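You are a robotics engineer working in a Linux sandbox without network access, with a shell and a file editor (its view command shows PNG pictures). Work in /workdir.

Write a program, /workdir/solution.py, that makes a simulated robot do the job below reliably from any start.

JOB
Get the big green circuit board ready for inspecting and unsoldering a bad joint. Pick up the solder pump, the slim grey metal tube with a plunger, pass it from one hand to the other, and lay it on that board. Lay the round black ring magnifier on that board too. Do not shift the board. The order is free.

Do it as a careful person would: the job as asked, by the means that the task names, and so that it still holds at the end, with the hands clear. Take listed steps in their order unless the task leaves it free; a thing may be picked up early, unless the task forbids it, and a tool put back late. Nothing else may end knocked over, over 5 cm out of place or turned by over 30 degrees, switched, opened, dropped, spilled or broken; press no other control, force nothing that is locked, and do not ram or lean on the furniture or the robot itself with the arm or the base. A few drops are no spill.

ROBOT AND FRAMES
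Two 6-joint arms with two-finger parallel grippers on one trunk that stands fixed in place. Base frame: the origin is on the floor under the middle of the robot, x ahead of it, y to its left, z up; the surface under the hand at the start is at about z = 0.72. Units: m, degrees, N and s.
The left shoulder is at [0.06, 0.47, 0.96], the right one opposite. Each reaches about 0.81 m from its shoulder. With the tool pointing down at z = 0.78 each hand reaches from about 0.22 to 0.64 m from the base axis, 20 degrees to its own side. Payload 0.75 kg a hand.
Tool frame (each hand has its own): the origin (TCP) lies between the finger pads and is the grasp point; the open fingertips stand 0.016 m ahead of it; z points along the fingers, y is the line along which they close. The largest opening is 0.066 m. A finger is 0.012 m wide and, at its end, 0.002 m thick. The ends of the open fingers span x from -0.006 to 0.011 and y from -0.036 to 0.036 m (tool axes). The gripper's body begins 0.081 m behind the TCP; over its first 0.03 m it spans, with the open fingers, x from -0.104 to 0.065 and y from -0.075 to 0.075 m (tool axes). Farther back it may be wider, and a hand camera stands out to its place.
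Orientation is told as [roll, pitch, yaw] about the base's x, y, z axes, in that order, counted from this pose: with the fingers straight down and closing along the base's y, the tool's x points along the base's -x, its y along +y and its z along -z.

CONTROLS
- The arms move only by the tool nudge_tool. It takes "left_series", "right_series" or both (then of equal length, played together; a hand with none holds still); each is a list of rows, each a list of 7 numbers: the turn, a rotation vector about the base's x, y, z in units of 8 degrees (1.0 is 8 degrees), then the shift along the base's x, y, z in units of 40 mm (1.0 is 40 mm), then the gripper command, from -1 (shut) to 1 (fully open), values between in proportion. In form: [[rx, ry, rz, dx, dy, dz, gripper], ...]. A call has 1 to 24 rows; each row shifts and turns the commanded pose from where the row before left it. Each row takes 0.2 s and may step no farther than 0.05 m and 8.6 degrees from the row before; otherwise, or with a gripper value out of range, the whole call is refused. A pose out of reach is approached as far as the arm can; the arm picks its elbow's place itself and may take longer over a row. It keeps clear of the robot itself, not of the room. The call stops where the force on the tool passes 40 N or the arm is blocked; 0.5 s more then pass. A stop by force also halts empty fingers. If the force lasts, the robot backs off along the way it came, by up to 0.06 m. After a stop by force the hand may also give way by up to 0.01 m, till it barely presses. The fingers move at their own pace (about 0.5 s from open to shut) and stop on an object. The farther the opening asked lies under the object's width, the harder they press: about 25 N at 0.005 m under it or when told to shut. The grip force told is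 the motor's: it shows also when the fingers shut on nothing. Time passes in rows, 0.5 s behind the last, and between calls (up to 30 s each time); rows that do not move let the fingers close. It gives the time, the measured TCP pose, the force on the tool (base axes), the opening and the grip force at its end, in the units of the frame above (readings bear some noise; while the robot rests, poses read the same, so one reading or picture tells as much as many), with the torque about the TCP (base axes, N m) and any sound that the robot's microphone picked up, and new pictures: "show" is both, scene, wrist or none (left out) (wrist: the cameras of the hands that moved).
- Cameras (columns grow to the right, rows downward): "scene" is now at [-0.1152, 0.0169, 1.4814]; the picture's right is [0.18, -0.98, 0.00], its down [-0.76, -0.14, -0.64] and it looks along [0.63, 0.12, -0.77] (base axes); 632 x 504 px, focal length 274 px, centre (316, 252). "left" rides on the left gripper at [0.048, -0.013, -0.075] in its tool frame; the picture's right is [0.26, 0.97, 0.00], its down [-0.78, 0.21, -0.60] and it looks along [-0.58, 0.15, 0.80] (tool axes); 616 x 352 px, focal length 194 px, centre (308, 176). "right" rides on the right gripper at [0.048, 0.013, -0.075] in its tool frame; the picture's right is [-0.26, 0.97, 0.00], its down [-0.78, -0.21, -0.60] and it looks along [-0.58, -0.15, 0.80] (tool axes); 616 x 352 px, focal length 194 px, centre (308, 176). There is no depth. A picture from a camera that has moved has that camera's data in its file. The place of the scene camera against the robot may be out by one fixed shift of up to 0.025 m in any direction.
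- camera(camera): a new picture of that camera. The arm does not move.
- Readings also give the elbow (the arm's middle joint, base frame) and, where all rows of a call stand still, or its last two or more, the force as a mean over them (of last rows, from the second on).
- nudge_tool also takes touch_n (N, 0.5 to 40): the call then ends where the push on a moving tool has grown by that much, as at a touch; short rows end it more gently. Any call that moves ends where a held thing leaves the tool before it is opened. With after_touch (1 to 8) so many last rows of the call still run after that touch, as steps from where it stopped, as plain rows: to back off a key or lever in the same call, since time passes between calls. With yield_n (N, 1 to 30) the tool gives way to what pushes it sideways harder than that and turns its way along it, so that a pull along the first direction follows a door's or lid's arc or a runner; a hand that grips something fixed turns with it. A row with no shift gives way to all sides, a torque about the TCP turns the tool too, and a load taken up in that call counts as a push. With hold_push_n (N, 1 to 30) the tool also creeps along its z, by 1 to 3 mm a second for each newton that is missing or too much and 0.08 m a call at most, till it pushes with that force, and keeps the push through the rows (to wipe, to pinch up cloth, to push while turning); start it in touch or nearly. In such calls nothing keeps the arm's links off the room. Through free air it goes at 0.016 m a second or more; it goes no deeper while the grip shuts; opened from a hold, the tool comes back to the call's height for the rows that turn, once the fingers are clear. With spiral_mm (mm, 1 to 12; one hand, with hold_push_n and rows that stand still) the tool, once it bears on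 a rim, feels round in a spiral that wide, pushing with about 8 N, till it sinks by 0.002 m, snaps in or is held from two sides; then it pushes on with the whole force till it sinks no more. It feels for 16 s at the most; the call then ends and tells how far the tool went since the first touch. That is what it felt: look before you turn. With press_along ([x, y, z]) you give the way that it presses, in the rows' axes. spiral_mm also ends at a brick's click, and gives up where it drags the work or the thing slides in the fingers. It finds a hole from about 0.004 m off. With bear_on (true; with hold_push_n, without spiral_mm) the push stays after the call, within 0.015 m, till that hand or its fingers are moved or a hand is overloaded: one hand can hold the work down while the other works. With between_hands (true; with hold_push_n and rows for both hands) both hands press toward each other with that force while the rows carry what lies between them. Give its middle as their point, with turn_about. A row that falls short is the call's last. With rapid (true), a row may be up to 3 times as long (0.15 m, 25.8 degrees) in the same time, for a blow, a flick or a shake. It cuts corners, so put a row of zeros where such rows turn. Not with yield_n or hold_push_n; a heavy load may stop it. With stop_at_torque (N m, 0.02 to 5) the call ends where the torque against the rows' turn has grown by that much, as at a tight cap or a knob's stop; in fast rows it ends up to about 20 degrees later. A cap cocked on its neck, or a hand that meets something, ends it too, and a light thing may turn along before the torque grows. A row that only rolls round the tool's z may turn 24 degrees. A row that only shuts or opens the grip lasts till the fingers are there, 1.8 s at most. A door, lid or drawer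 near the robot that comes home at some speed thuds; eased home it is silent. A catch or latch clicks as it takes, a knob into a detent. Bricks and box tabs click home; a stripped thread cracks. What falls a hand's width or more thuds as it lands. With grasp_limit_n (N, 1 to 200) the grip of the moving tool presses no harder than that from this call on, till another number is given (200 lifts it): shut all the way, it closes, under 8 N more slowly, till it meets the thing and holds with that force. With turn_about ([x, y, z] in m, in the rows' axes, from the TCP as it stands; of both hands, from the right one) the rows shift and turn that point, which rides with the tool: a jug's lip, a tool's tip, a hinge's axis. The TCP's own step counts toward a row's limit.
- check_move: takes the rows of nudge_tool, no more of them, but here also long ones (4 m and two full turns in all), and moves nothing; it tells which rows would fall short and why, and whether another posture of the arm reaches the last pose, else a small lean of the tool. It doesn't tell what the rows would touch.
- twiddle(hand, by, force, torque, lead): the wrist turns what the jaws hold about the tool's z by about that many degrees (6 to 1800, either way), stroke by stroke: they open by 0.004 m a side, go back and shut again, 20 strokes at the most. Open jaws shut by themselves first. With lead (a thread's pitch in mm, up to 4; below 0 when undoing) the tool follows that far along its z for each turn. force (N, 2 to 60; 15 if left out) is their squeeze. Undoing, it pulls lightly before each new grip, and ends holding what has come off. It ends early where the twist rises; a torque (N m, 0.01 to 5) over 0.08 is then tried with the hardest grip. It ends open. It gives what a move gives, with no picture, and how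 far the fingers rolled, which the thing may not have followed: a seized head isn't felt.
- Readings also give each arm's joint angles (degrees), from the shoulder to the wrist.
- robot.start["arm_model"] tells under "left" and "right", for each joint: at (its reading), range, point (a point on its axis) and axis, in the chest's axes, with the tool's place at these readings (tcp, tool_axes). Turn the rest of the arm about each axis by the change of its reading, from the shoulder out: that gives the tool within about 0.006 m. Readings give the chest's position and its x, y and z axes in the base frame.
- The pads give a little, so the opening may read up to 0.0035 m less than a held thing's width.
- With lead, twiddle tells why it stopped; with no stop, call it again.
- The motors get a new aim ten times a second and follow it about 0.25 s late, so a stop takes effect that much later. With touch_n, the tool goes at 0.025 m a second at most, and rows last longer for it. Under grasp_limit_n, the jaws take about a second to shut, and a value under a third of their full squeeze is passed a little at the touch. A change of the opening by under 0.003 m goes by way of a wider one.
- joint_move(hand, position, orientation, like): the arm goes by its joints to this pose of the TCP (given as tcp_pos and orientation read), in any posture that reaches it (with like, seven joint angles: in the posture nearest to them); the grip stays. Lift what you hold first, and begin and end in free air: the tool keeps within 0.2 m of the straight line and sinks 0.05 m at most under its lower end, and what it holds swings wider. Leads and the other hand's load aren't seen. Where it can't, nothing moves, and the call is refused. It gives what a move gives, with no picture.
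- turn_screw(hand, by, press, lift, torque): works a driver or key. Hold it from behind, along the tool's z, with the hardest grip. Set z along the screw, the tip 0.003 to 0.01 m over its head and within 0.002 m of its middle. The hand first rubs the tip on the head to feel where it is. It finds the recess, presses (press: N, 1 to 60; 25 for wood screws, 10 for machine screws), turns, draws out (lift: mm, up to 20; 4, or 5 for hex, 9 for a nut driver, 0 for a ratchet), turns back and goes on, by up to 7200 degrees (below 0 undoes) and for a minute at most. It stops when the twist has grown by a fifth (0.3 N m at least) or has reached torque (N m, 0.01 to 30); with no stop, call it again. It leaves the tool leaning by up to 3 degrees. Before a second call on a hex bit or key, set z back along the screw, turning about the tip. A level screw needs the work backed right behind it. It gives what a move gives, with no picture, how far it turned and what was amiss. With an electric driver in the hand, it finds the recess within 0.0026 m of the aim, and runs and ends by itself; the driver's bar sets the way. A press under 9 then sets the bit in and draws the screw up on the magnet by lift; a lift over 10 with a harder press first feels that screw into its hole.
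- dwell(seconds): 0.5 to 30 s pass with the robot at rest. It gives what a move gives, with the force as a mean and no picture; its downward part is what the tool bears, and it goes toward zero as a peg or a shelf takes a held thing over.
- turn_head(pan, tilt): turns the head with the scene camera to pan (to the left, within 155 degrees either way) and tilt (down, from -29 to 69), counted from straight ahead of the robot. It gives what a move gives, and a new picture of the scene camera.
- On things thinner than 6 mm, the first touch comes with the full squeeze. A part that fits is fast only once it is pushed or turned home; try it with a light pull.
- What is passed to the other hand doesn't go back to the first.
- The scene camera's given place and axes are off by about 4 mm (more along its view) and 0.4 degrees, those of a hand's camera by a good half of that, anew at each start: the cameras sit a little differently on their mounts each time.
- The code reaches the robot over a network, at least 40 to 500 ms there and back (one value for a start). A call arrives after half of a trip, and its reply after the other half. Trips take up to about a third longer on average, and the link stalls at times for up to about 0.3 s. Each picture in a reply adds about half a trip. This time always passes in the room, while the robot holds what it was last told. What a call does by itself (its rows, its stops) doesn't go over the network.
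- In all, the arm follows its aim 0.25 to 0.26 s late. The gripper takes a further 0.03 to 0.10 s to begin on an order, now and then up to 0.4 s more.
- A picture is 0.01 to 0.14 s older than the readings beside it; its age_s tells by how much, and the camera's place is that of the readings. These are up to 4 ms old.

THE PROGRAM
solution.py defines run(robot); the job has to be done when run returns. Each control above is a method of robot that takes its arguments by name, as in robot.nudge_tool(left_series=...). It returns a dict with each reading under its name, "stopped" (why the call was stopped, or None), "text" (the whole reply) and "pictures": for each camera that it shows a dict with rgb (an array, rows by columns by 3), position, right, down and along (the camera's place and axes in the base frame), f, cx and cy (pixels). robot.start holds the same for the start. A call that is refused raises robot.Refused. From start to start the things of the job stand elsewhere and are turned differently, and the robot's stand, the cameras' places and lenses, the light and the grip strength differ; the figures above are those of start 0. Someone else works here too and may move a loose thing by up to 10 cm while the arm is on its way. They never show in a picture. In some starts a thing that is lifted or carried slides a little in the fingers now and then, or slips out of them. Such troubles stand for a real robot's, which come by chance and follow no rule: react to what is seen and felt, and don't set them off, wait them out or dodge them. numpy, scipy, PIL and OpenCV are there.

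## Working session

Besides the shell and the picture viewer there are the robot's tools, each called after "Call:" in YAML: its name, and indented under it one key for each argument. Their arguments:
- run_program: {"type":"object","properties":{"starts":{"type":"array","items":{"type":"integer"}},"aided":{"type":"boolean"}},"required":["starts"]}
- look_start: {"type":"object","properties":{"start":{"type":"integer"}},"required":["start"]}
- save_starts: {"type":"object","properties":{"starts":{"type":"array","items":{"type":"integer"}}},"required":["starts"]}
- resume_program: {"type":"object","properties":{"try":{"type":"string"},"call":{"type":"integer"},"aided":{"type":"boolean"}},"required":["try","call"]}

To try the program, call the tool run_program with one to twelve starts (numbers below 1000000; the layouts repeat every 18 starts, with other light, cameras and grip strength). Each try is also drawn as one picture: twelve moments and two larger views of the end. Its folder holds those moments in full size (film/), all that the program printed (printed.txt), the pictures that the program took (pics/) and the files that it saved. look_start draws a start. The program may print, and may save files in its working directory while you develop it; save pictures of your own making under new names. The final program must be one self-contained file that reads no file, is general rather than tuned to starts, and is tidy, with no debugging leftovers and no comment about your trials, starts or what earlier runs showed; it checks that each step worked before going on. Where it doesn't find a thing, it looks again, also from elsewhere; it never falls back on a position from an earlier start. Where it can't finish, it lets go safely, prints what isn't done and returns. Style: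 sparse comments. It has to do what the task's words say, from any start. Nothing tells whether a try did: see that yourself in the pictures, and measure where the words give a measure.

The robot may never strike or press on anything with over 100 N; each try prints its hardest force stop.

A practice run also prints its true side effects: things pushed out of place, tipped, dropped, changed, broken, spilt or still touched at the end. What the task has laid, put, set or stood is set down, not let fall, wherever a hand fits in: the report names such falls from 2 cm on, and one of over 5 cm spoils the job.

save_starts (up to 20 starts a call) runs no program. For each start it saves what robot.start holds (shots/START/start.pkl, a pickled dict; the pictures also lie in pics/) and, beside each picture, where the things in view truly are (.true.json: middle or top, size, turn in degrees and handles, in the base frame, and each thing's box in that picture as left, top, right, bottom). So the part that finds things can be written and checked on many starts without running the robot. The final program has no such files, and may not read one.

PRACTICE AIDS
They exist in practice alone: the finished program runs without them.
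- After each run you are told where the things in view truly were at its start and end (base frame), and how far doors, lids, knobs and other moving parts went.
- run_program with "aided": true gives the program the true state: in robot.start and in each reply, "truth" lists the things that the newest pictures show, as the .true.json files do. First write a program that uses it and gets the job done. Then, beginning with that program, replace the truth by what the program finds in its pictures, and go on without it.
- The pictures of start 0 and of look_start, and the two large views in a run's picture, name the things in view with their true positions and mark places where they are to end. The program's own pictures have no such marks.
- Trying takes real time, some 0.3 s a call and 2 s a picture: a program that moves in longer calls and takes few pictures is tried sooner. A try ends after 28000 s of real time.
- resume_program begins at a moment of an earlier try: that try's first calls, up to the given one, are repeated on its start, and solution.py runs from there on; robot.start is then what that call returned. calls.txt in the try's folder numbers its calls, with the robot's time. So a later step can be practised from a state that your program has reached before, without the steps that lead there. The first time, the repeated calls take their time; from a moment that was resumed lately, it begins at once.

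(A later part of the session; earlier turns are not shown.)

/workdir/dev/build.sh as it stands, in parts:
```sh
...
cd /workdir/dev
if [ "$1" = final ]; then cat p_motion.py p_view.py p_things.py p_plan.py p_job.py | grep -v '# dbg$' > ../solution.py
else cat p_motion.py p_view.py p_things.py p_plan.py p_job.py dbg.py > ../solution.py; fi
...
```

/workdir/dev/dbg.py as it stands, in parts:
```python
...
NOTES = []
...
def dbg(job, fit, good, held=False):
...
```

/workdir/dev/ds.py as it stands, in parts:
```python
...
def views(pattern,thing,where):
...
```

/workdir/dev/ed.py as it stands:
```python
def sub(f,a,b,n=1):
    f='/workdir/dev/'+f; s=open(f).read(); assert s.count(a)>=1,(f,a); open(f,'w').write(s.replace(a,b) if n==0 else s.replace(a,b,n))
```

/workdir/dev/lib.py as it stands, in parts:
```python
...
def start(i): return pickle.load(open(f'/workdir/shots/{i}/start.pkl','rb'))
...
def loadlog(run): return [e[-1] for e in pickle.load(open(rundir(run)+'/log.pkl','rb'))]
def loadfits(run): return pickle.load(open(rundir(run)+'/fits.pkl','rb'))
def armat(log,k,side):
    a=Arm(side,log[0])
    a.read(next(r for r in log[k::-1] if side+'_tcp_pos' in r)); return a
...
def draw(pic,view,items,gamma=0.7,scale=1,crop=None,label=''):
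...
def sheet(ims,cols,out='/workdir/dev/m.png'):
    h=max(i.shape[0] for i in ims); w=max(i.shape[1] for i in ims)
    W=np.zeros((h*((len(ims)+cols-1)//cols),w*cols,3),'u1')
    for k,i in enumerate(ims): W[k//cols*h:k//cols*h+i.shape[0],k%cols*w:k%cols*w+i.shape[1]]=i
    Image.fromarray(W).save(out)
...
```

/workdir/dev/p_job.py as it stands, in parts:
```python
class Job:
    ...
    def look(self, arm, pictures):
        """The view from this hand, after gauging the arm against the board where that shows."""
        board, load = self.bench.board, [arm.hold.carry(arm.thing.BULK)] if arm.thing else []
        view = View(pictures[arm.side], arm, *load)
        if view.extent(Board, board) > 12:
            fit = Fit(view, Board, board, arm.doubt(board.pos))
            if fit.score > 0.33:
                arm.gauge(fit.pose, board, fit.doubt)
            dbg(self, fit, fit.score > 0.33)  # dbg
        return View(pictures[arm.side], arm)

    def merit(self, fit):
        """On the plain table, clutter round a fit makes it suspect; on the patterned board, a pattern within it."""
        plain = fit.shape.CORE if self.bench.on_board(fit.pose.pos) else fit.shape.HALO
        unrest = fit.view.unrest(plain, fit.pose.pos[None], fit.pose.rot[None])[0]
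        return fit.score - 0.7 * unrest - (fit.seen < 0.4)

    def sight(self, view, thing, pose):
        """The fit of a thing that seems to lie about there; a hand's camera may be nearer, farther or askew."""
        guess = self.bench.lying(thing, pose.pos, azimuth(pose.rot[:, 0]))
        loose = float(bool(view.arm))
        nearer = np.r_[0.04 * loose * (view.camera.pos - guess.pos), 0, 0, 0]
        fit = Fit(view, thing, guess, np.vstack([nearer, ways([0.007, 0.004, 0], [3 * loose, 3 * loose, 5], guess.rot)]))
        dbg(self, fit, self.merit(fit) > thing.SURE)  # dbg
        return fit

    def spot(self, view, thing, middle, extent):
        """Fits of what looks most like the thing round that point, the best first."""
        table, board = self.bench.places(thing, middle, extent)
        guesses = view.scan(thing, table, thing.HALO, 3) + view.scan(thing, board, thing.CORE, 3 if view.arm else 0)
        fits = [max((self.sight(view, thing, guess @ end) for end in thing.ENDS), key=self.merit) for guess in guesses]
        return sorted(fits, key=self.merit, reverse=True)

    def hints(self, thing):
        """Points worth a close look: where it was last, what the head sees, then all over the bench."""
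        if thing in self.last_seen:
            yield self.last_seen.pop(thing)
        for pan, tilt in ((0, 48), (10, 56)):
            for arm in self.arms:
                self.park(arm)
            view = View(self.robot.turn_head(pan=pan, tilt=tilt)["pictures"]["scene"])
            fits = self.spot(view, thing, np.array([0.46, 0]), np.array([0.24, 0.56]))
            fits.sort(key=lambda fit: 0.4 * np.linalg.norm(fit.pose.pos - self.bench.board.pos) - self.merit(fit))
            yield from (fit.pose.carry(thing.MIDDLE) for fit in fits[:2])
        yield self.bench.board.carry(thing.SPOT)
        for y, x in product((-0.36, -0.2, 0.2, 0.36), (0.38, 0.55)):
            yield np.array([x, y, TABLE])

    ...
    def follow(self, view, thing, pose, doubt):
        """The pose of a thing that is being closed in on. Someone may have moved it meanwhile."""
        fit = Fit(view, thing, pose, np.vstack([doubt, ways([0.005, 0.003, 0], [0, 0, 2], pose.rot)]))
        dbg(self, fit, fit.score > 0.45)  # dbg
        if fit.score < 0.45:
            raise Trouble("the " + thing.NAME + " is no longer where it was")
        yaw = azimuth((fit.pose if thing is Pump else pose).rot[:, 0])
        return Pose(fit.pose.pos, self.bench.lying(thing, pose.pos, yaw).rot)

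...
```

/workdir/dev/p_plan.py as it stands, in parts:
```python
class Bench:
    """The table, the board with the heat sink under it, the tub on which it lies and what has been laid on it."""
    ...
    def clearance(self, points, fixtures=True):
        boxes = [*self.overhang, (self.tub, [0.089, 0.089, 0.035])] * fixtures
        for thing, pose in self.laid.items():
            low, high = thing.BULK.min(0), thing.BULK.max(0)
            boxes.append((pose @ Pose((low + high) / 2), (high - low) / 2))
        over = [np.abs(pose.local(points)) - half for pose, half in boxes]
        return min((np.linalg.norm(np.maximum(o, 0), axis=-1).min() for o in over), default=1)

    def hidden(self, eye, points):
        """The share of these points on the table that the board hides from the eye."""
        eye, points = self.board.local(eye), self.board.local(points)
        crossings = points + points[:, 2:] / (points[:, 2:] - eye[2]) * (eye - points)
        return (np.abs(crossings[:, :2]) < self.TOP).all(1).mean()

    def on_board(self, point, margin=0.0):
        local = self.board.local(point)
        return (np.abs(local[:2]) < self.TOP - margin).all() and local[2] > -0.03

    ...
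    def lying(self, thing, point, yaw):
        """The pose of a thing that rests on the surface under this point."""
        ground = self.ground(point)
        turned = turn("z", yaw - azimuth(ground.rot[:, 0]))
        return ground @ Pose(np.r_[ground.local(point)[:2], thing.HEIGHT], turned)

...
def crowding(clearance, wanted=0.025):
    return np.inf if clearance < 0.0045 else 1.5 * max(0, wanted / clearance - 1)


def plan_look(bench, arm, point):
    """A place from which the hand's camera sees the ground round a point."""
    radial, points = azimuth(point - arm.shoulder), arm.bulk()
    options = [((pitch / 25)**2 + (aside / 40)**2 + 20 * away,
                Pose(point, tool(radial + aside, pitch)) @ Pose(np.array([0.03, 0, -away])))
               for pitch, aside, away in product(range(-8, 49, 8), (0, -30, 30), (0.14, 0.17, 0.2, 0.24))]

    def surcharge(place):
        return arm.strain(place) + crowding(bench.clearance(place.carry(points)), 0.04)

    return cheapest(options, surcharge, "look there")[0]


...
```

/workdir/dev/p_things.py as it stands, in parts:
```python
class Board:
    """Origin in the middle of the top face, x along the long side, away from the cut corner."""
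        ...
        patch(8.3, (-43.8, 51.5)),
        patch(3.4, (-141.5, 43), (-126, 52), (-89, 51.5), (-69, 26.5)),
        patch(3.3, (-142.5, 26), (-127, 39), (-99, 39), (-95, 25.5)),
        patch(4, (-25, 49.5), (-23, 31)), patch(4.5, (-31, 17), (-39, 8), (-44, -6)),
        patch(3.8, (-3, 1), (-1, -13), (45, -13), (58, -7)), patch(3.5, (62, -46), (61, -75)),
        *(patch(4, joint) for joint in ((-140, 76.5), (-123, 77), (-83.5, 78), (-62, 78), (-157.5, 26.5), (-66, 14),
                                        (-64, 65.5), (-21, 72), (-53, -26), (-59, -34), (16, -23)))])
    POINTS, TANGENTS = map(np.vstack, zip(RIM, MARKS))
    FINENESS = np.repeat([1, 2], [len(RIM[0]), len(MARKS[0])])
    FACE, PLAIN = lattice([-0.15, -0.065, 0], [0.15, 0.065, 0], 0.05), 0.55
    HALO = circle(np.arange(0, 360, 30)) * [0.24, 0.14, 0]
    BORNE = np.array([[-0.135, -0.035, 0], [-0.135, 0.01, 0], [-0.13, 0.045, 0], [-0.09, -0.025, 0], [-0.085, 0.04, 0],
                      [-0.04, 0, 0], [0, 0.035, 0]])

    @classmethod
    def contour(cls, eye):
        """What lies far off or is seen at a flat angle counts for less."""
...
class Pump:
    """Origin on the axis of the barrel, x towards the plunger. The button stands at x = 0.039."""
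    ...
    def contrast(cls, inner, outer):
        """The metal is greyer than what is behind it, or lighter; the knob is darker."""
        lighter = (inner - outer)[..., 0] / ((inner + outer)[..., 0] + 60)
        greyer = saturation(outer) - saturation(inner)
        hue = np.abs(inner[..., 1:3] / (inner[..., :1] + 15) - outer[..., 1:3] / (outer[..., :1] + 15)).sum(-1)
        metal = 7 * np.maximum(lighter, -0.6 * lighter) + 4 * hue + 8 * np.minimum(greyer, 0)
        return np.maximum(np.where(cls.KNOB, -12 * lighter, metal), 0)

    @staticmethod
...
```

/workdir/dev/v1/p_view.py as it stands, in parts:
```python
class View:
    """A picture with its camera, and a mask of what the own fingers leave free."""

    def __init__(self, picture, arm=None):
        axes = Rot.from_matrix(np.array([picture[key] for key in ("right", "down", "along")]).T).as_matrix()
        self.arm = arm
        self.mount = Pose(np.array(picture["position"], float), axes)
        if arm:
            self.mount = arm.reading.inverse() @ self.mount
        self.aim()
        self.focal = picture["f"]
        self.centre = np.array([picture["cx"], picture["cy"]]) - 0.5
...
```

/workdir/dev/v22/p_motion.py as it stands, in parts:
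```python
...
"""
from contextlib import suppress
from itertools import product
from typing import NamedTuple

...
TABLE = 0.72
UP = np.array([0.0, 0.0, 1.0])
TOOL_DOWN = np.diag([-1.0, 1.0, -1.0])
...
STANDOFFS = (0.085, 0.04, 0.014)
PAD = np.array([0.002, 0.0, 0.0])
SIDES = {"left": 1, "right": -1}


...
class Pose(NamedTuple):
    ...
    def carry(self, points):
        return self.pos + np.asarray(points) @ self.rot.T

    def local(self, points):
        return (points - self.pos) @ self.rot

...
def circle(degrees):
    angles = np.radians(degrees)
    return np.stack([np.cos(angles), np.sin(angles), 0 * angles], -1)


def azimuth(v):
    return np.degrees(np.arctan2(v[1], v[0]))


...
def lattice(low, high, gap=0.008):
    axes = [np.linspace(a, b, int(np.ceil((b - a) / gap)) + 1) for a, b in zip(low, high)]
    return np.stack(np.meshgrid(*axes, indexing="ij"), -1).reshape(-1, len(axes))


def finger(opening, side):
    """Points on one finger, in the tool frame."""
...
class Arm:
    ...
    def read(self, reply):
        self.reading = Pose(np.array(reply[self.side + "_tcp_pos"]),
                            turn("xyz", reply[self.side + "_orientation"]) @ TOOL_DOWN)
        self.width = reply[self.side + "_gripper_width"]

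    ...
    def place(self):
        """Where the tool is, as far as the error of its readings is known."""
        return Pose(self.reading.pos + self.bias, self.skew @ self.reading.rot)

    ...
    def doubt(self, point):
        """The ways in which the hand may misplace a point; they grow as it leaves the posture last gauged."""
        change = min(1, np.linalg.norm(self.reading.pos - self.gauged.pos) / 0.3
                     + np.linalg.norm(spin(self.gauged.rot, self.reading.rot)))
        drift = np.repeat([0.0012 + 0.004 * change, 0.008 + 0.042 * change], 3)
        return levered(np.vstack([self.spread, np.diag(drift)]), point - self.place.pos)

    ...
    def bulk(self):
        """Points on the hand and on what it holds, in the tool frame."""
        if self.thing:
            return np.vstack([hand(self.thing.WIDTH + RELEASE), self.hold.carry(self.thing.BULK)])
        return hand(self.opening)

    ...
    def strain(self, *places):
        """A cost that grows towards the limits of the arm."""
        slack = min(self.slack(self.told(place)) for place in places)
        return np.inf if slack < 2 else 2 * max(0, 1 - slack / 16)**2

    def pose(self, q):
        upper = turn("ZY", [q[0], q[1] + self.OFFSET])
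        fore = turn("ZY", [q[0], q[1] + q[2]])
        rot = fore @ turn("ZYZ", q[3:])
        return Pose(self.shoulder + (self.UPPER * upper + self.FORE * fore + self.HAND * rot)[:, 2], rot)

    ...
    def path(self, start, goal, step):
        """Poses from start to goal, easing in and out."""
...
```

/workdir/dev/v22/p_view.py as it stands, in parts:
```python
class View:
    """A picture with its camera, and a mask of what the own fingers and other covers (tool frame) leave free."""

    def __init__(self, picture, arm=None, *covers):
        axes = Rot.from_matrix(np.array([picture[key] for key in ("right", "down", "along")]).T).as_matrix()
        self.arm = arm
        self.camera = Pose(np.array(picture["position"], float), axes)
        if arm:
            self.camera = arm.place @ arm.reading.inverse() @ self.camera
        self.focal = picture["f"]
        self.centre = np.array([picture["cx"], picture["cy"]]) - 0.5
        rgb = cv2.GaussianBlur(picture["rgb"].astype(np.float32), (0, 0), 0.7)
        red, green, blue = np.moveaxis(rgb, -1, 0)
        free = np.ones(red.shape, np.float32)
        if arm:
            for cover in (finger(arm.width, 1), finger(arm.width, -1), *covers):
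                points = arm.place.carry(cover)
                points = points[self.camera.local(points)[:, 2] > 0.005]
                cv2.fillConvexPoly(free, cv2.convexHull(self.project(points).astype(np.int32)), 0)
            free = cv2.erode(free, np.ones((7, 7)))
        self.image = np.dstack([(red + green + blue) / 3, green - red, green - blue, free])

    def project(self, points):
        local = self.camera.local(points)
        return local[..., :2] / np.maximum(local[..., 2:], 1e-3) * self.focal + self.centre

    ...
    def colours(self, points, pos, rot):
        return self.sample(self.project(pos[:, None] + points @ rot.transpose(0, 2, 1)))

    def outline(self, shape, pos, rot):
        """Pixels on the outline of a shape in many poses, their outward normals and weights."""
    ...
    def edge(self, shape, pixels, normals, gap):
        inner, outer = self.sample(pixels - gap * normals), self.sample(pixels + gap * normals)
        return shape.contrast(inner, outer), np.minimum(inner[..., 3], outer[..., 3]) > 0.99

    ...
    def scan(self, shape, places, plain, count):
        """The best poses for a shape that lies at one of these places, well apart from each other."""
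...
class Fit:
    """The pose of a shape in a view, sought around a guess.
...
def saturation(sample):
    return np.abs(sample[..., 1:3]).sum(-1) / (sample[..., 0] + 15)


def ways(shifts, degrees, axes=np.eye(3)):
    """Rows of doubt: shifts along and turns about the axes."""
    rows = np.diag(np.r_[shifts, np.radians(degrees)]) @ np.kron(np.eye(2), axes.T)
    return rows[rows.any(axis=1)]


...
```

```bash
cd /workdir/dev; python - <<'E'
from ed import sub
sub('p_motion.py','''from contextlib import suppress
''','''from contextlib import suppress
from copy import copy
''')
sub('p_motion.py','''PAD = np.array([0.002, 0.0, 0.0])
''','''PAD = np.array([0.002, 0.0, 0.0])
EYE = np.array([0.048, 0.0, -0.075])
''')
sub('p_view.py','''    """A picture with its camera, and a mask of what the own fingers and other covers (tool frame) leave free."""

    def __init__(self, picture, arm=None, *covers):''','''    """A picture with its camera, and a mask of what the own fingers leave free."""

    def __init__(self, picture, arm=None):''')
sub('p_view.py','''        free = np.ones(red.shape, np.float32)
        if arm:
            for cover in (finger(arm.width, 1), finger(arm.width, -1), *covers):
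                points = arm.place.carry(cover)
                points = points[self.camera.local(points)[:, 2] > 0.005]
                cv2.fillConvexPoly(free, cv2.convexHull(self.project(points).astype(np.int32)), 0)
            free = cv2.erode(free, np.ones((7, 7)))
        self.image = np.dstack([(red + green + blue) / 3, green - red, green - blue, free])
''','''        self.image = np.dstack([(red + green + blue) / 3, green - red, green - blue, np.ones_like(red)])
        for side in (1, -1) if arm else ():
            self.image = self.past(arm.place.carry(finger(arm.width, side))).image

    def past(self, body):
        """The same view with what lies behind a convex body masked out."""
        view, free = copy(self), np.ones(self.image.shape[:2], np.float32)
        ahead = body[self.camera.local(body)[:, 2] > 0.005]
        if len(ahead):
            cv2.fillConvexPoly(free, cv2.convexHull(self.project(ahead).astype(np.int32)), 0)
        view.image = np.dstack([self.image[..., :3], self.image[..., 3] * cv2.erode(free, np.ones((7, 7)))])
        return view
''')
sub('p_job.py','''        board, load = self.bench.board, [arm.hold.carry(arm.thing.BULK)] if arm.thing else []
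        view = View(pictures[arm.side], arm, *load)
''','''        board, view = self.bench.board, View(pictures[arm.side], arm)
        if arm.thing:
            view = view.past((arm.place @ arm.hold).carry(arm.thing.BULK))
''')
sub('p_plan.py','''    def on_board(self''','''    def screened(self, view, point):
        """The view of what lies at that point: the board hides some of the table."""
        return view if self.on_board(point) else view.past(self.board.carry(Board.BULK))

    def on_board(self''')
sub('p_things.py','''    FINENESS = ''','''    BULK = np.vstack([RIM[0], 0.93 * RIM[0] - 0.012 * UP])
    FINENESS = ''')
sub('p_job.py','''        fit = Fit(view, thing, guess, np.vstack([nearer, ways([0.007, 0.004, 0], [3 * loose, 3 * loose, 5], guess.rot)]))
''','''        doubt = np.vstack([nearer, ways([0.007, 0.004, 0], [3 * loose, 3 * loose, 5], guess.rot)])
        fit = Fit(self.bench.screened(view, guess.pos), thing, guess, doubt)
''')
sub('p_job.py','''        guesses = view.scan(thing, table, thing.HALO, 3) + view.scan(thing, board, thing.CORE, 3 if view.arm else 0)
''','''        guesses = self.bench.screened(view, TABLE * UP).scan(thing, table, thing.HALO, 3)
        guesses += view.scan(thing, board, thing.CORE, 3) if view.arm else []
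''')
sub('p_job.py','''        fit = Fit(view, thing, pose, np.vstack([doubt, ways([0.005, 0.003, 0], [0, 0, 2], pose.rot)]))
''','''        doubt = np.vstack([doubt, ways([0.005, 0.003, 0], [0, 0, 2], pose.rot)])
        fit = Fit(self.bench.screened(view, pose.pos), thing, pose, doubt)
''')
sub('p_plan.py','''    """A place from which the hand's camera sees the ground round a point."""
    radial, points = azimuth(point - arm.shoulder), arm.bulk()
''','''    """A place from which the hand's camera sees the ground round a point, also under the board."""
    radial, points = azimuth(point - arm.shoulder), arm.bulk()
    around = point + lattice([-0.05, -0.05, 0], [0.05, 0.05, 0], 0.01)
''')
sub('p_plan.py','''(0, -30, 30), (0.14''','''range(-60, 61, 20), (0.14''')
sub('p_plan.py','''        return arm.strain(place) + crowding(bench.clearance(place.carry(points)), 0.04)
''','''        hidden = 0 if bench.on_board(point) else bench.hidden(place.carry(EYE), around)
        return arm.strain(place) + crowding(bench.clearance(place.carry(points)), 0.04) + 10 * hidden
''')
sub('p_job.py','''        yield self.bench.board.carry(thing.SPOT)
''','''        under = ([u, v, -Board.HEIGHT] for u, v in ((-0.09, -0.08), (0.04, -0.08), (-0.15, 0.06)))
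        yield from map(self.bench.board.carry, (thing.SPOT, *under))
''')
E
cat ds.py; cat > o60.py <<'E'
from lib import *
run='018_start60'; log=loadlog(run); fits,b=loadfits(run)
class R: pass
r=R(); r.start=log[0]; r.log=[0]; r.fits=[]; job=Job(r); job.bench=Bench(Pose(*b),{}); ims=[]
for k in (8,9,12):
    side='right' if k!=12 else 'scene'; pic=log[k]['pictures'][side]; v=View(pic)
    if k!=12:
        f=[f for f in fits if f['k']==k and f['shape']=='solder pump'][0]; arm=armat(log,k,side); arm.bias,arm.skew=f['arm']['bias'],f['arm']['skew']; v=View(pic,arm)
    fs=job.spot(v,Pump,np.array([.445,-.2,.73]),0.16)
    for f in fs[:3]: print(k,np.round(f.pose.pos*1000),round(azimuth(f.pose.rot[:,0])),'merit %.2f score %.2f seen %.2f'%(job.merit(f),f.score,f.seen))
    print('  face',np.round(v.colours(Pump.FACE,fs[0].pose.pos[None],fs[0].pose.rot[None])[0]).tolist())
    ims.append(draw(pic,fs[0].view,[(Pump,fs[0].pose,(255,0,0))]))
sheet(ims,3)
arm=Arm('right',log[0])
for p in ([.445,-.2,.73],[.41,-.26,.73]):
    pl=plan_look(job.bench,arm,np.array(p)); print(np.round(pl.pos,3),np.round(Rot.from_matrix(pl.rot@TOOL_DOWN).as_euler('ZXY',degrees=True)),NOTES[-1])
E
python o60.py
```

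```text
# dataset of views with a thing lying somewhere, with truth mapped into the program's frame
from lib import *
def views(pattern,thing,where):
    for run in sorted(glob.glob('/workdir/runs/'+pattern)):
        name=os.path.basename(run)
        if not os.path.exists(run+'/fits.pkl'): continue
        log=loadlog(name); fits,board=loadfits(name)
        if board is None: continue
        board=Pose(*board); bench=Bench(board,{}); seen=set()
        b=tru(log,0,'green circuit board'); B=Pose(np.r_[b['centre'][:2],0.801],turn('ZYX',[-16,1,2.5]))
        for f in fits:
            key=(f['k'],f['side'])
            if f['shape']==Board.NAME or key in seen or f['held']: continue
            seen.add(key); t=tru(log,f['k'],thing.NAME)
            if not t: continue
            c=np.array(t['centre']); on=0.8<c[2]<0.82 and abs(B.local(c)[1])<0.09
            if (where=='board')!=on or (where=='table' and c[2]>0.735): continue
            pose=board@B.inverse()@Pose(c,turn('z',t['yaw']+180))
            pose=bench.lying(thing,pose.pos,azimuth(pose.rot[:,0]))
            pic=log[f['k']]['pictures'][f['side']]; arm=None
            if f['side']!='scene':
                arm=armat(log,f['k'],f['side']); a=f['arm']; arm.bias,arm.skew,arm.spread,arm.gauged=a['bias'],a['skew'],a['spread'],Pose(*a['gauged'])
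            view=View(pic,arm)
            pos,rot=pose.pos[None],pose.rot[None]
            if view.score(thing,pos,rot)[1][0]<0.6: continue
            d=np.linalg.norm(view.camera.pos-pose.pos)
            if arm and not 0.14<d<0.36: continue
            yield name,f['k'],f['side'],view,bench,pose,pic
if __name__=='__main__':
    for v in views('01*',Pump,'board'): print(v[0][4:],v[1],v[2][0],end='; ')
8 [ 445. -212.  733.] 114 merit 0.45 score 0.67 seen 0.50
8 [ 449. -207.  724.] -69 merit 0.36 score 0.49 seen 0.67
8 [ 507. -145.  808.] -167 merit 0.26 score 0.62 seen 0.52
  face [[119.0, 17.0, 16.0, 1.0], [114.0, 15.0, 15.0, 1.0], [101.0, 16.0, 17.0, 1.0], [84.0, 14.0, 18.0, 1.0], [68.0, 13.0, 18.0, 1.0], [62.0, 12.0, 18.0, 0.0], [39.0, 1.0, -3.0, 0.0], [38.0, 2.0, -4.0, 0.0]]
9 [ 438. -203.  740.] -69 merit 0.41 score 0.61 seen 0.59
9 [539. -93. 810.] -13 merit 0.26 score 0.52 seen 0.77
9 [ 504. -226.  805.] -16 merit 0.23 score 0.38 seen 0.94
  face [[109.0, 30.0, 83.0, 1.0], [107.0, 29.0, 81.0, 1.0], [85.0, 24.0, 54.0, 1.0], [56.0, 13.0, 17.0, 1.0], [71.0, 14.0, 18.0, 1.0], [86.0, 15.0, 18.0, 1.0], [92.0, 14.0, 15.0, 1.0], [92.0, 15.0, 13.0, 1.0]]
12 [ 449. -239.  730.] 120 merit 0.53 score 0.61 seen 0.41
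12 [597. -42. 730.] -103 merit 0.32 score 0.56 seen 0.41
12 [ 475. -274.  730.] -60 merit 0.12 score 0.18 seen 0.79
  face [[78.0, -4.0, 3.0, 1.0], [74.0, -1.0, 3.0, 1.0], [67.0, 11.0, 0.0, 1.0], [56.0, 10.0, 1.0, 1.0], [43.0, 7.0, 1.0, 1.0], [36.0, 11.0, 18.0, 1.0], [106.0, 29.0, 74.0, 1.0], [119.0, 22.0, 70.0, 1.0]]
[ 0.397 -0.269  0.846] [ 55.   0. -24.]    plan look there cost 4.02
[ 0.384 -0.275  0.87 ] [31.  0.  0.]    plan look there cost 2.80
```

View /workdir/dev/m.png

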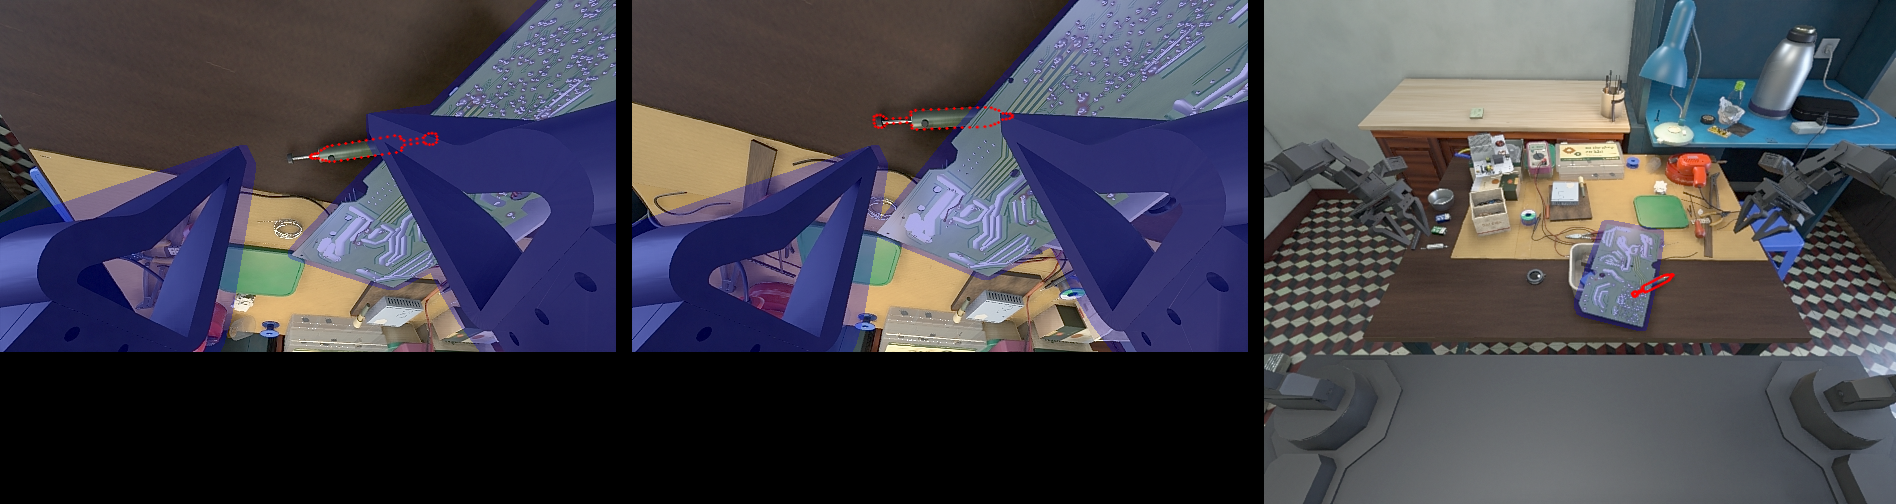

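```bash
cd /workdir/dev; cat > fl.py <<'E'
from lib import *
res=[]
for run in sorted(glob.glob('/workdir/runs/01*')):
    name=os.path.basename(run)
    if not os.path.exists(run+'/fits.pkl'): continue
    log=loadlog(name); fits,board=loadfits(name); bench=Bench(Pose(*board),{}); lines=open(run+'/dbg.txt').read().split('\n')
    ks=[next(int(l.split()[0]) for l in lines[i:] if ' pump ' in l and l[0].isdigit()) for i,l in enumerate(lines) if 'plan grip the solder' in l]
    for k in ks:
        f=[f for f in fits if f['k']==k and f['shape']==Pump.NAME][0]
        if not f['good']: continue
        arm=armat(log,k,f['side']); a=f['arm']; arm.bias,arm.skew,arm.spread,arm.gauged=a['bias'],a['skew'],a['spread'],Pose(*a['gauged'])
        pose=Pose(*f['guess']); view=bench.screened(View(log[k]['pictures'][f['side']],arm),pose.pos)
        d=np.vstack([1.3*arm.doubt(pose.pos),ways([0.005,0.003,0],[0,0,2],pose.rot)])
        F=[Fit(view,Pump,pose@e,d) for e in Pump.ENDS]; res.append([x.score for x in F])
        if F[0].score-F[1].score<0.12 or F[0].score<.6: print(name,k,np.round(res[-1],2),np.round([x.seen for x in F],2),round(pose.pos[2],2))
R=np.array(res); print(len(R),np.round(np.percentile(R[:,0],[0,10,50]),2),np.round(np.percentile(R[:,0]-R[:,1],[0,10,50]),2))
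E
(python fl.py > /tmp/c1.txt; python sp.py ring table '01[0-8]*' 45 >> /tmp/c1.txt 2>&1) &  python sp.py pump table '01[0-8]*' 50 > /tmp/c2.txt 2>&1; wait; cat /tmp/c1.txt /tmp/c2.txt
```

```text
010_start36 5 [0.69 0.64] [0.75 0.71] 0.73
010_start36 6 [0.65 0.61] [0.79 0.79] 0.73
010_start37 5 [0.74 0.67] [0.94 0.81] 0.73
010_start37 17 [0.76 0.69] [0.91 0.81] 0.73
010_start40 5 [0.66 0.7 ] [0.89 0.78] 0.73
011_start37 5 [0.74 0.68] [0.96 0.82] 0.73
011_start39 5 [0.73 0.65] [0.84 0.79] 0.73
011_start39 18 [0.73 0.67] [0.84 0.77] 0.73
011_start43 6 [0.71 0.66] [0.84 0.79] 0.73
011_start44 5 [0.68 0.7 ] [0.87 0.79] 0.73
011_start45 6 [0.69 0.66] [0.77 0.73] 0.73
012_start47 5 [0.71 0.6 ] [0.86 0.79] 0.73
012_start48 5 [0.65 0.56] [0.96 1.  ] 0.73
013_start47 5 [0.71 0.61] [0.86 0.79] 0.73
013_start47 48 [0.46 0.4 ] [0.87 0.8 ] 0.81
013_start49 5 [0.72 0.66] [0.84 0.79] 0.73
013_start49 10 [0.7  0.62] [0.92 0.82] 0.73
013_start50 6 [0.74 0.7 ] [0.87 0.79] 0.73
013_start50 13 [0.79 0.7 ] [0.84 0.79] 0.73
017_start38 5 [0.72 0.67] [0.91 0.8 ] 0.73
017_start41 6 [0.7  0.68] [0.75 0.73] 0.73
017_start51 8 [0.65 0.66] [0.75 0.71] 0.73
017_start52 5 [0.67 0.68] [0.84 0.78] 0.73
017_start53 6 [0.73 0.69] [0.89 0.79] 0.73
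017_start55 5 [0.74 0.68] [0.92 0.81] 0.73
017_start58 5 [0.69 0.75] [0.87 0.78] 0.73
018_start54 24 [0.76 0.68] [0.92 0.81] 0.73
018_start56 5 [0.7  0.59] [1. 1.] 0.73
018_start56 10 [0.7  0.62] [1.   0.93] 0.73
018_start56 28 [0.72 0.67] [0.94 0.81] 0.73
43 [0.46 0.65 0.71] [-0.06 -0.    0.08]
011_start44 41 left true 0.78 false -1.00 dyaw 118 score 0.85 seen 1.00 [558. 396. 727.]
012_start47 51 left true 0.71 false -1.00 dyaw -117 score 0.79 seen 0.74 [460. 387. 728.]
012_start47 72 left true 0.67 false -1.00 dyaw -114 score 0.77 seen 0.66 [459. 385. 729.]
012_start47 95 left true 0.69 false -1.00 dyaw -114 score 0.78 seen 0.70 [460. 387. 729.]
013_start49 76 left true 0.58 false 0.06 dyaw -117 score 0.81 seen 1.00 [485. 128. 726.]
013_start49 110 left true 0.73 false 0.15 dyaw 18 score 0.79 seen 1.00 [486. 123. 727.]
018_start54 53 left true 0.67 false 0.27 dyaw -106 score 0.76 seen 0.71 [543. 202. 726.]
018_start60 28 left true 0.82 false 0.13 dyaw 123 score 0.86 seen 1.00 [474. 137. 729.]
018_start60 53 left true 0.80 false 0.16 dyaw 126 score 0.86 seen 1.00 [471. 137. 726.]
018_start60 77 left true 0.80 false 0.16 dyaw 126 score 0.85 seen 1.00 [472. 137. 726.]
018_start60 101 left true 0.80 false 0.13 dyaw 126 score 0.86 seen 1.00 [472. 136. 725.]
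018_start60 124 left true 0.80 false 0.09 dyaw 129 score 0.86 seen 1.00 [472. 137. 726.]
['ring', 'table'] 62 true p0,10,50 [0.56 0.67 0.74] false p50,90,100 [0.14 0.29 0.34] yaw ok 50
012_start47 4 right true 0.44 false 0.48 dyaw 0 score 0.55 seen 0.86 [ 417. -332.  732.]
018_start60 8 right true 0.42 false 0.38 dyaw -177 score 0.63 seen 0.50 [ 444. -207.  732.]
018_start60 9 right true 0.40 false 0.27 dyaw -0 score 0.60 seen 0.56 [ 437. -203.  742.]
018_start60 20 right true 0.43 false 0.20 dyaw -175 score 0.67 seen 0.44 [ 446. -226.  731.]
018_start60 21 right true 0.24 false 0.30 dyaw -171 score 0.30 seen 0.41 [514. -74. 814.]
018_start60 24 right true 0.24 false 0.41 dyaw -108 score 0.35 seen 1.00 [ 437. -200.  732.]
018_start60 25 right true 0.39 false 0.38 dyaw 180 score 0.51 seen 0.64 [ 452. -234.  733.]
018_start60 46 right true -0.66 false 0.37 dyaw -172 score 0.41 seen 0.39 [511. -75. 817.]
018_start60 50 right true 0.39 false 0.42 dyaw 174 score 0.56 seen 0.42 [473. -40. 814.]
018_start60 67 right true 0.43 false 0.19 dyaw -176 score 0.69 seen 0.44 [ 447. -225.  731.]
018_start60 68 right true 0.19 false 0.26 dyaw 9 score 0.36 seen 0.42 [297. -56. 811.]
018_start60 72 right true 0.41 false 0.32 dyaw 173 score 0.55 seen 0.41 [ 443. -206.  732.]
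018_start60 73 right true 0.47 false 0.44 dyaw -177 score 0.67 seen 0.54 [ 444. -214.  733.]
018_start60 91 right true 0.43 false 0.21 dyaw -174 score 0.67 seen 0.44 [ 446. -226.  731.]
018_start60 92 right true -0.79 false 0.30 dyaw -173 score 0.29 seen 0.39 [297. -58. 812.]
018_start60 97 right true 0.33 false 0.37 dyaw 173 score 0.50 seen 0.44 [492. -46. 813.]
018_start60 115 right true 0.41 false 0.30 dyaw -176 score 0.70 seen 0.41 [ 447. -225.  730.]
018_start60 116 right true 0.20 false 0.30 dyaw 8 score 0.37 seen 0.42 [297. -58. 813.]
018_start60 119 right true -1.00 false 0.41 dyaw 999  [ 438. -201.  731.]
018_start60 120 right true 0.40 false 0.30 dyaw 3 score 0.60 seen 0.67 [ 440. -205.  729.]
018_start60 161 right true 0.44 false 0.22 dyaw -177 score 0.66 seen 0.44 [ 448. -227.  731.]
018_start60 162 right true -0.68 false 0.34 dyaw -173 score 0.42 seen 0.39 [298. -58. 814.]
018_start60 167 right true 0.36 false 0.39 dyaw -3 score 0.48 seen 0.45 [490. -46. 814.]
018_start60 185 right true 0.46 false 0.33 dyaw -176 score 0.69 seen 0.44 [ 446. -225.  732.]
018_start60 186 right true 0.24 false 0.31 dyaw -171 score 0.31 seen 0.41 [296. -71. 818.]
018_start60 191 right true 0.39 false 0.36 dyaw 174 score 0.56 seen 0.42 [ 444. -212.  732.]
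018_start60 212 right true 0.43 false 0.26 dyaw -175 score 0.69 seen 0.44 [ 447. -226.  731.]
018_start60 213 right true -0.66 false 0.31 dyaw -173 score 0.41 seen 0.39 [296. -67. 814.]
018_start60 216 right true 0.31 false 0.43 dyaw 173 score 0.45 seen 0.44 [491. -44. 813.]
018_start60 235 right true 0.44 false 0.20 dyaw -177 score 0.67 seen 0.44 [ 447. -227.  731.]
018_start60 236 right true -0.68 false 0.31 dyaw -172 score 0.41 seen 0.39 [296. -66. 814.]
018_start60 240 right true 0.42 false 0.40 dyaw 174 score 0.56 seen 0.44 [ 442. -206.  732.]
018_start60 259 right true 0.37 false 0.18 dyaw -174 score 0.60 seen 0.44 [ 445. -226.  733.]
018_start60 260 right true 0.26 false 0.30 dyaw -171 score 0.32 seen 0.41 [296. -67. 815.]
018_start60 264 right true 0.22 false 0.39 dyaw -107 score 0.35 seen 1.00 [ 455. -237.  730.]
018_start60 283 right true 0.39 false 0.21 dyaw -175 score 0.64 seen 0.44 [ 445. -226.  732.]
018_start60 284 right true -0.67 false 0.29 dyaw -172 score 0.42 seen 0.39 [296. -66. 814.]
018_start60 287 right true 0.34 false 0.47 dyaw 173 score 0.48 seen 0.44 [ 448. -226.  732.]
018_start60 288 right true 0.44 false 0.35 dyaw 2 score 0.64 seen 0.67 [ 440. -205.  730.]
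['pump', 'table'] 87 true p0,10,50 [-1.    0.21  0.58] false p50,90,100 [0.26 0.39 0.48] yaw ok 55
```

```bash
cd /workdir/dev; cat > fl2.py <<'E'
from lib import *
ims=[]
for name,k in (('017_start58',5),('010_start40',5),('017_start51',8),('011_start44',5),('018_start60',8),('018_start60',20)):
    log=loadlog(name); fits,board=loadfits(name); bench=Bench(Pose(*board),{})
    f=[f for f in fits if f['k']==k and f['shape']==Pump.NAME][0]
    arm=armat(log,k,f['side']); a=f['arm']; arm.bias,arm.skew,arm.spread,arm.gauged=a['bias'],a['skew'],a['spread'],Pose(*a['gauged'])
    pose=Pose(*f['guess']) if '60' not in name else bench.lying(Pump,np.array([.443,-.204,.73]),-68); pic=log[k]['pictures'][f['side']]; view=bench.screened(View(pic,arm),pose.pos)
    d=np.vstack([1.3*arm.doubt(pose.pos),ways([0.005,0.003,0],[0,0,2],pose.rot)])
    for e in Pump.ENDS:
        F=Fit(view,Pump,pose@e,d); s=2.5
        o=draw(pic,view,[],scale=s)
        px,n,w=view.outline(Pump,F.pose.pos[None],F.pose.rot[None]); c,seen=view.edge(Pump,px,n,1.5); ag=(c**2/(c**2+1))[0]
        for p,x,sn,ww in zip(px[0],ag,seen[0],w[0]):
            if ww>0: cv2.circle(o,tuple(int(t) for t in (p+.5)*s),2,(int(255*(1-x)),int(255*x),0) if sn else (80,80,255),-1)
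        o=cv2.getRectSubPix(o,(450,450),tuple(float(x) for x in np.round(view.project(pose.carry(Pump.MIDDLE))*s)))
        cv2.putText(o,'%s %d %.2f %.2f'%(name,k,F.score,F.seen),(3,445),0,.5,(255,255,0)); ims.append(o)
sheet(ims,4)
E
python fl2.py
```

```text
(no output)
```

View /workdir/dev/m.png

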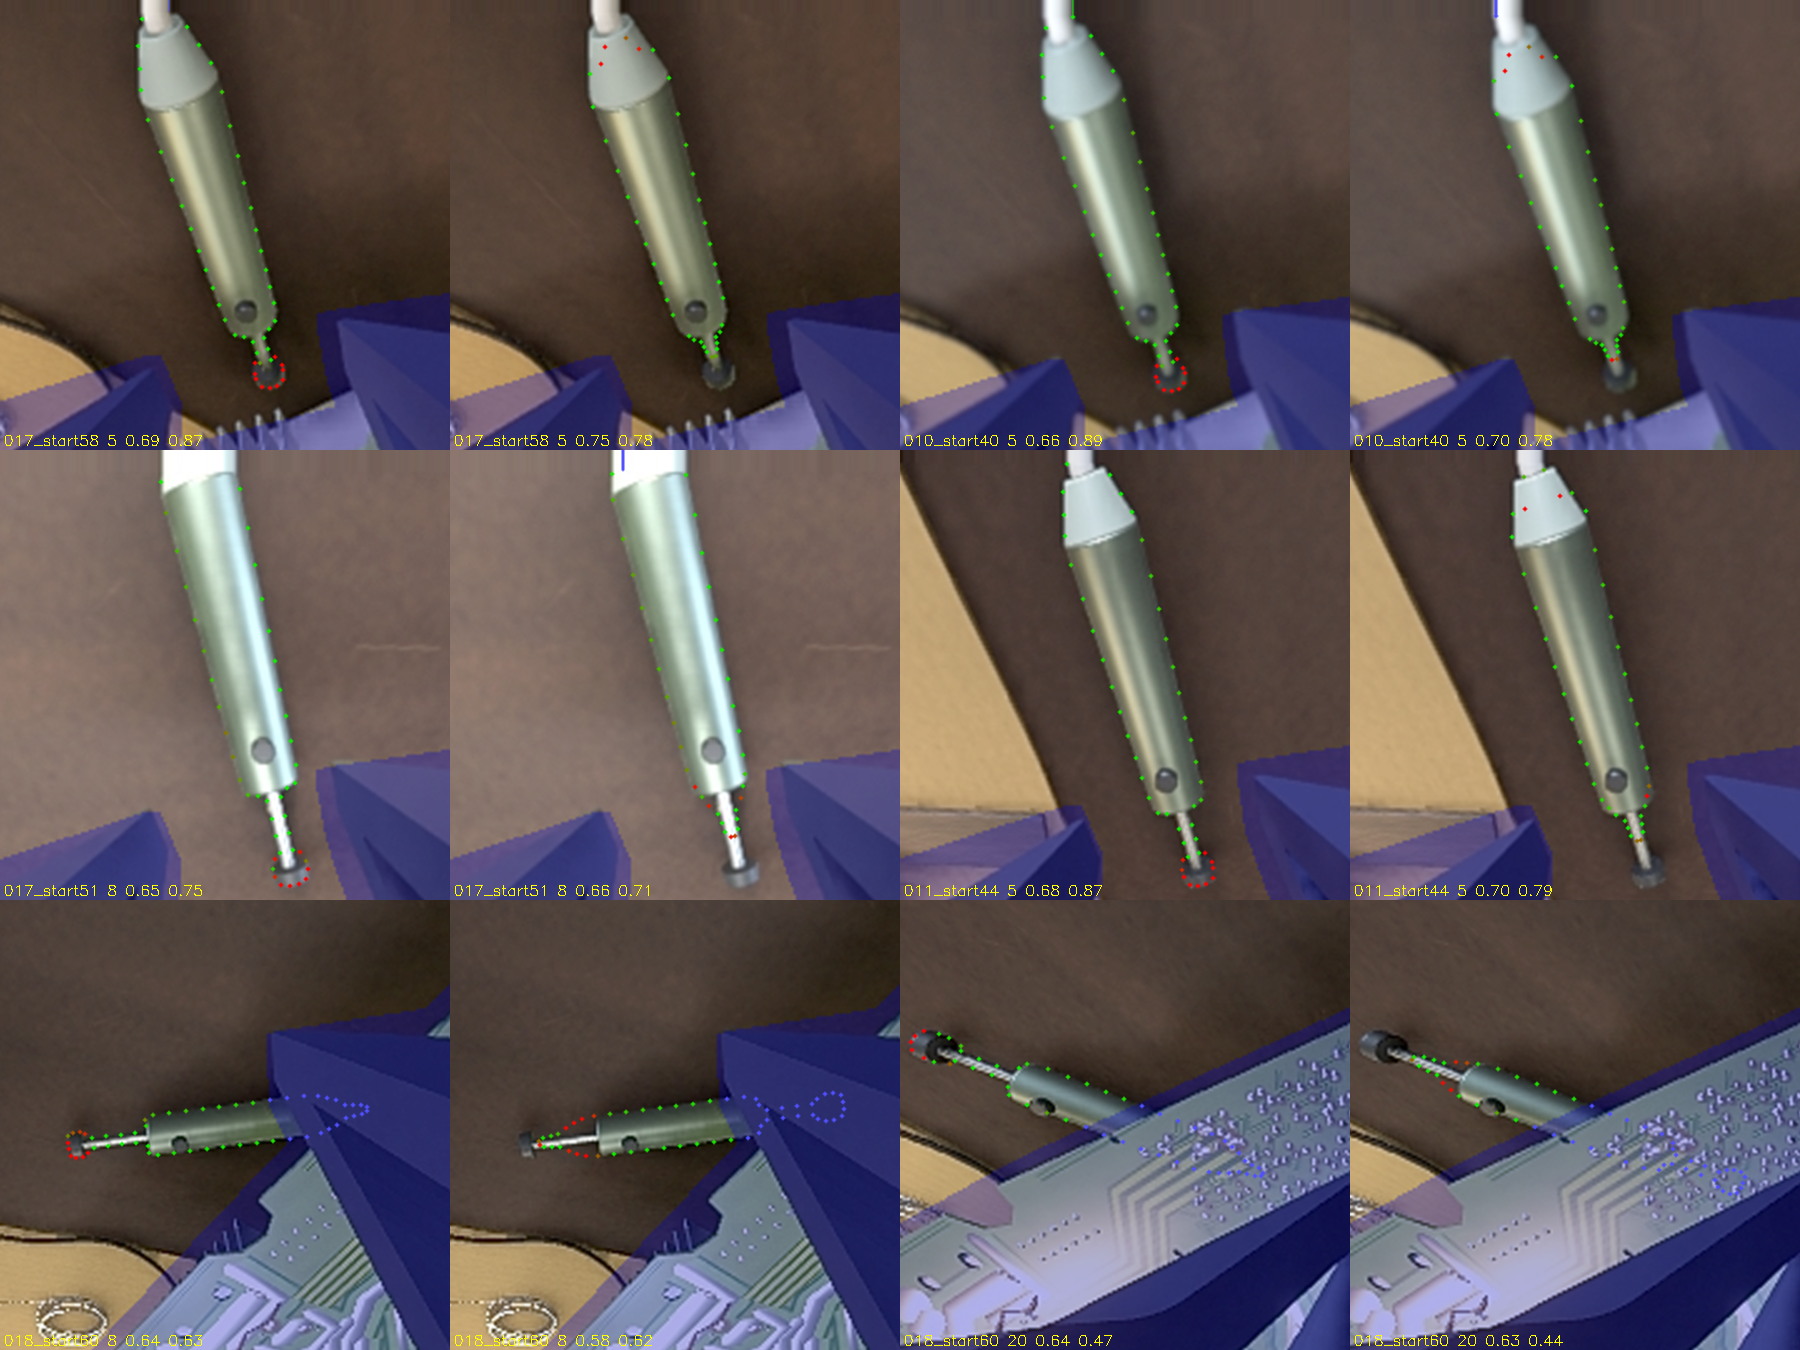

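```bash
cd /workdir/dev; cat > fl3.py <<'E'
from ds import *
import ds
class R: pass
if not os.path.exists('/tmp/fl3.pkl'):
    V=[]
    for where in ('table','board'):
        for name,k,side,view,bench,pose,pic in views('01[0-8]*',Pump,where):
            if side=='scene' or ('start60' in name and k>60) or ('start55' in name and k>24) or ('012_start47' in name and k>40): continue
            V.append((name,k,side,pic,tuple(view.camera),view.image[...,3].astype('u1'),tuple(bench.board),tuple(pose),where))
    pickle.dump(V,open('/tmp/fl3.pkl','wb'))
V=pickle.load(open('/tmp/fl3.pkl','rb'))
def mk(a,b,c):
    def contrast(cls, inner, outer):
        lighter = (inner - outer)[..., 0] / ((inner + outer)[..., 0] + 60)
        greyer = saturation(outer) - saturation(inner)
        hue = np.abs(inner[..., 1:3] / (inner[..., :1] + 15) - outer[..., 1:3] / (outer[..., :1] + 15)).sum(-1)
        metal = 7 * np.maximum(lighter, -0.6 * lighter) + 4 * hue + 8 * np.minimum(greyer, 0)
        return np.maximum(np.where(cls.KNOB, a*np.maximum(-lighter,0)+b*greyer+c*hue, metal), 0)
    return classmethod(contrast)
for arg in sys.argv[1:]:
    if arg!='-': Pump.contrast=mk(*map(float,arg.split(',')))
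    res=[]
    for name,k,side,pic,cam,free,b,pose,where in V:
        view=View(pic); view.camera=Pose(*cam); view.image[...,3]=free; view.arm=Arm(side,start(0)); r=R(); r.start=start(0); r.log=[0]; r.fits=[]; job=Job(r); job.bench=Bench(Pose(*b),{})
        pose=Pose(*pose); F=[job.sight(view,Pump,pose@e) for e in Pump.ENDS]
        res.append([F[0].score,F[1].score,F[0].seen,F[1].seen,where=='board',np.linalg.norm(view.camera.pos-pose.pos)>.19])
    A=np.array(res); pickle.dump(A,open('/tmp/fl3_%s.pkl'%arg,'wb'))
    for lab,m in (('far',(A[:,4]==0)&(A[:,5]==1)),('near',(A[:,4]==0)&(A[:,5]==0)),('board',A[:,4]==1)):
        B=A[m]; s=(B[:,:2]-.3)*(B[:,2:4]+.12)
        print(arg,lab,len(B),'true',np.round(np.percentile(B[:,0],[0,10,50]),2),'margin',np.round(np.percentile(B[:,0]-B[:,1],[0,3,10,50]),2),'sum',np.round(np.percentile(s[:,0]-s[:,1],[0,3,10,50]),2))
E
time python fl3.py 12,0,0; (python fl3.py 12,8,0 8,4,4 > /tmp/c1.txt & python fl3.py 12,14,0 8,8,6 > /tmp/c2.txt; wait); cat /tmp/c1.txt /tmp/c2.txt
```

```text
12,0,0 far 50 true [0.23 0.65 0.75] margin [-0.38 -0.19  0.02  0.16] sum [-0.17 -0.08  0.02  0.16]
12,0,0 near 40 true [0.6  0.66 0.72] margin [-0.06 -0.04  0.03  0.07] sum [-0.02  0.    0.04  0.11]
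12,0,0 board 106 true [0.2  0.47 0.64] margin [-0.06  0.03  0.07  0.14] sum [-0.09  0.04  0.07  0.15]
12,8,0 far 50 true [0.28 0.73 0.8 ] margin [-0.33 -0.12  0.1   0.21] sum [-0.14 -0.06  0.07  0.22]
12,8,0 near 40 true [0.62 0.71 0.79] margin [0.04 0.06 0.07 0.12] sum [0.06 0.07 0.09 0.15]
12,8,0 board 106 true [0.15 0.48 0.67] margin [-0.05  0.01  0.05  0.13] sum [-0.06  0.02  0.05  0.14]
8,4,4 far 50 true [0.29 0.74 0.8 ] margin [-0.32 -0.12  0.11  0.22] sum [-0.14 -0.05  0.07  0.23]
8,4,4 near 40 true [0.63 0.72 0.8 ] margin [0.07 0.07 0.1  0.13] sum [0.1  0.1  0.11 0.16]
8,4,4 board 106 true [0.15 0.47 0.67] margin [0.   0.03 0.07 0.13] sum [0.01 0.03 0.07 0.13]
12,14,0 far 50 true [0.3  0.75 0.81] margin [-0.32 -0.12  0.11  0.24] sum [-0.14 -0.05  0.09  0.25]
12,14,0 near 40 true [0.64 0.72 0.81] margin [0.06 0.07 0.08 0.14] sum [0.09 0.09 0.1  0.17]
12,14,0 board 106 true [0.14 0.48 0.68] margin [-0.04  0.02  0.05  0.13] sum [-0.04  0.02  0.05  0.13]
8,8,6 far 50 true [0.3  0.76 0.82] margin [-0.31 -0.11  0.11  0.24] sum [-0.13 -0.05  0.09  0.26]
8,8,6 near 40 true [0.64 0.74 0.81] margin [0.08 0.09 0.11 0.14] sum [0.11 0.12 0.13 0.18]
8,8,6 board 106 true [0.13 0.49 0.68] margin [-0.04  0.02  0.06  0.12] sum [-0.05  0.02  0.05  0.13]
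real	1m52.717s
user	1m51.097s
sys	0m1.690s
```

```bash
cd /workdir/dev; python - <<'E'
from ed import sub
sub('p_things.py','''        """The metal is greyer than what is behind it, or lighter; the knob is darker."""''','''        """The metal is greyer than what is behind it, or lighter; the knob is greyer or darker."""''')
sub('p_things.py','''        return np.maximum(np.where(cls.KNOB, -12 * lighter, metal), 0)
''','''        knob = 8 * np.maximum(-lighter, 0) + 5 * (hue + greyer)
        return np.maximum(np.where(cls.KNOB, knob, metal), 0)
''')
E
python - <<'E'
from lib import *
V=pickle.load(open('/tmp/fl3.pkl','rb')); A=pickle.load(open('/tmp/fl3_8,4,4.pkl','rb')); ims=[]
for v,a in zip(V,A):
    if a[0]-a[1]<0.04 or a[0]<.45:
        print(v[:3],np.round(a,2))
        if a[4]==0 or a[0]<.4:
            view=View(v[3]); view.camera=Pose(*v[4]); ims.append(draw(v[3],view,[(Pump,Pose(*v[7]),(255,0,0))],label='%s %d'%v[:2]))
sheet(ims[:9],3)
E
```

```text
('018_start60', 21, 'right') [0.29 0.53 0.36 0.31 0.   1.  ]
('018_start60', 24, 'right') [0.72 0.7  0.36 0.36 0.   1.  ]
('018_start60', 46, 'right') [0.29 0.62 0.36 0.31 0.   1.  ]
('018_start60', 50, 'right') [0.73 0.71 0.36 0.38 0.   1.  ]
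('010_start40', 45, 'left') [0.31 0.22 1.   1.   1.   1.  ]
('010_start40', 46, 'left') [0.35 0.25 1.   1.   1.   1.  ]
('010_start42', 36, 'left') [0.5  0.47 0.96 0.81 1.   1.  ]
('010_start42', 37, 'left') [0.29 0.26 0.96 0.83 1.   1.  ]
('011_start39', 50, 'left') [0.45 0.37 0.66 0.86 1.   1.  ]
('011_start39', 51, 'left') [0.21 0.15 0.75 0.94 1.   1.  ]
('011_start39', 52, 'left') [0.34 0.2  0.77 0.86 1.   1.  ]
('011_start45', 40, 'left') [0.35 0.27 1.   1.   1.   1.  ]
('011_start45', 41, 'left') [0.15 0.14 1.   1.   1.   1.  ]
('011_start45', 42, 'left') [0.25 0.18 1.   1.   1.   1.  ]
('012_start48', 88, 'right') [0.45 0.42 0.59 0.62 1.   0.  ]
('013_start47', 48, 'left') [0.45 0.37 0.87 0.78 1.   0.  ]
('017_start41', 40, 'left') [0.64 0.64 0.58 0.53 1.   1.  ]
```

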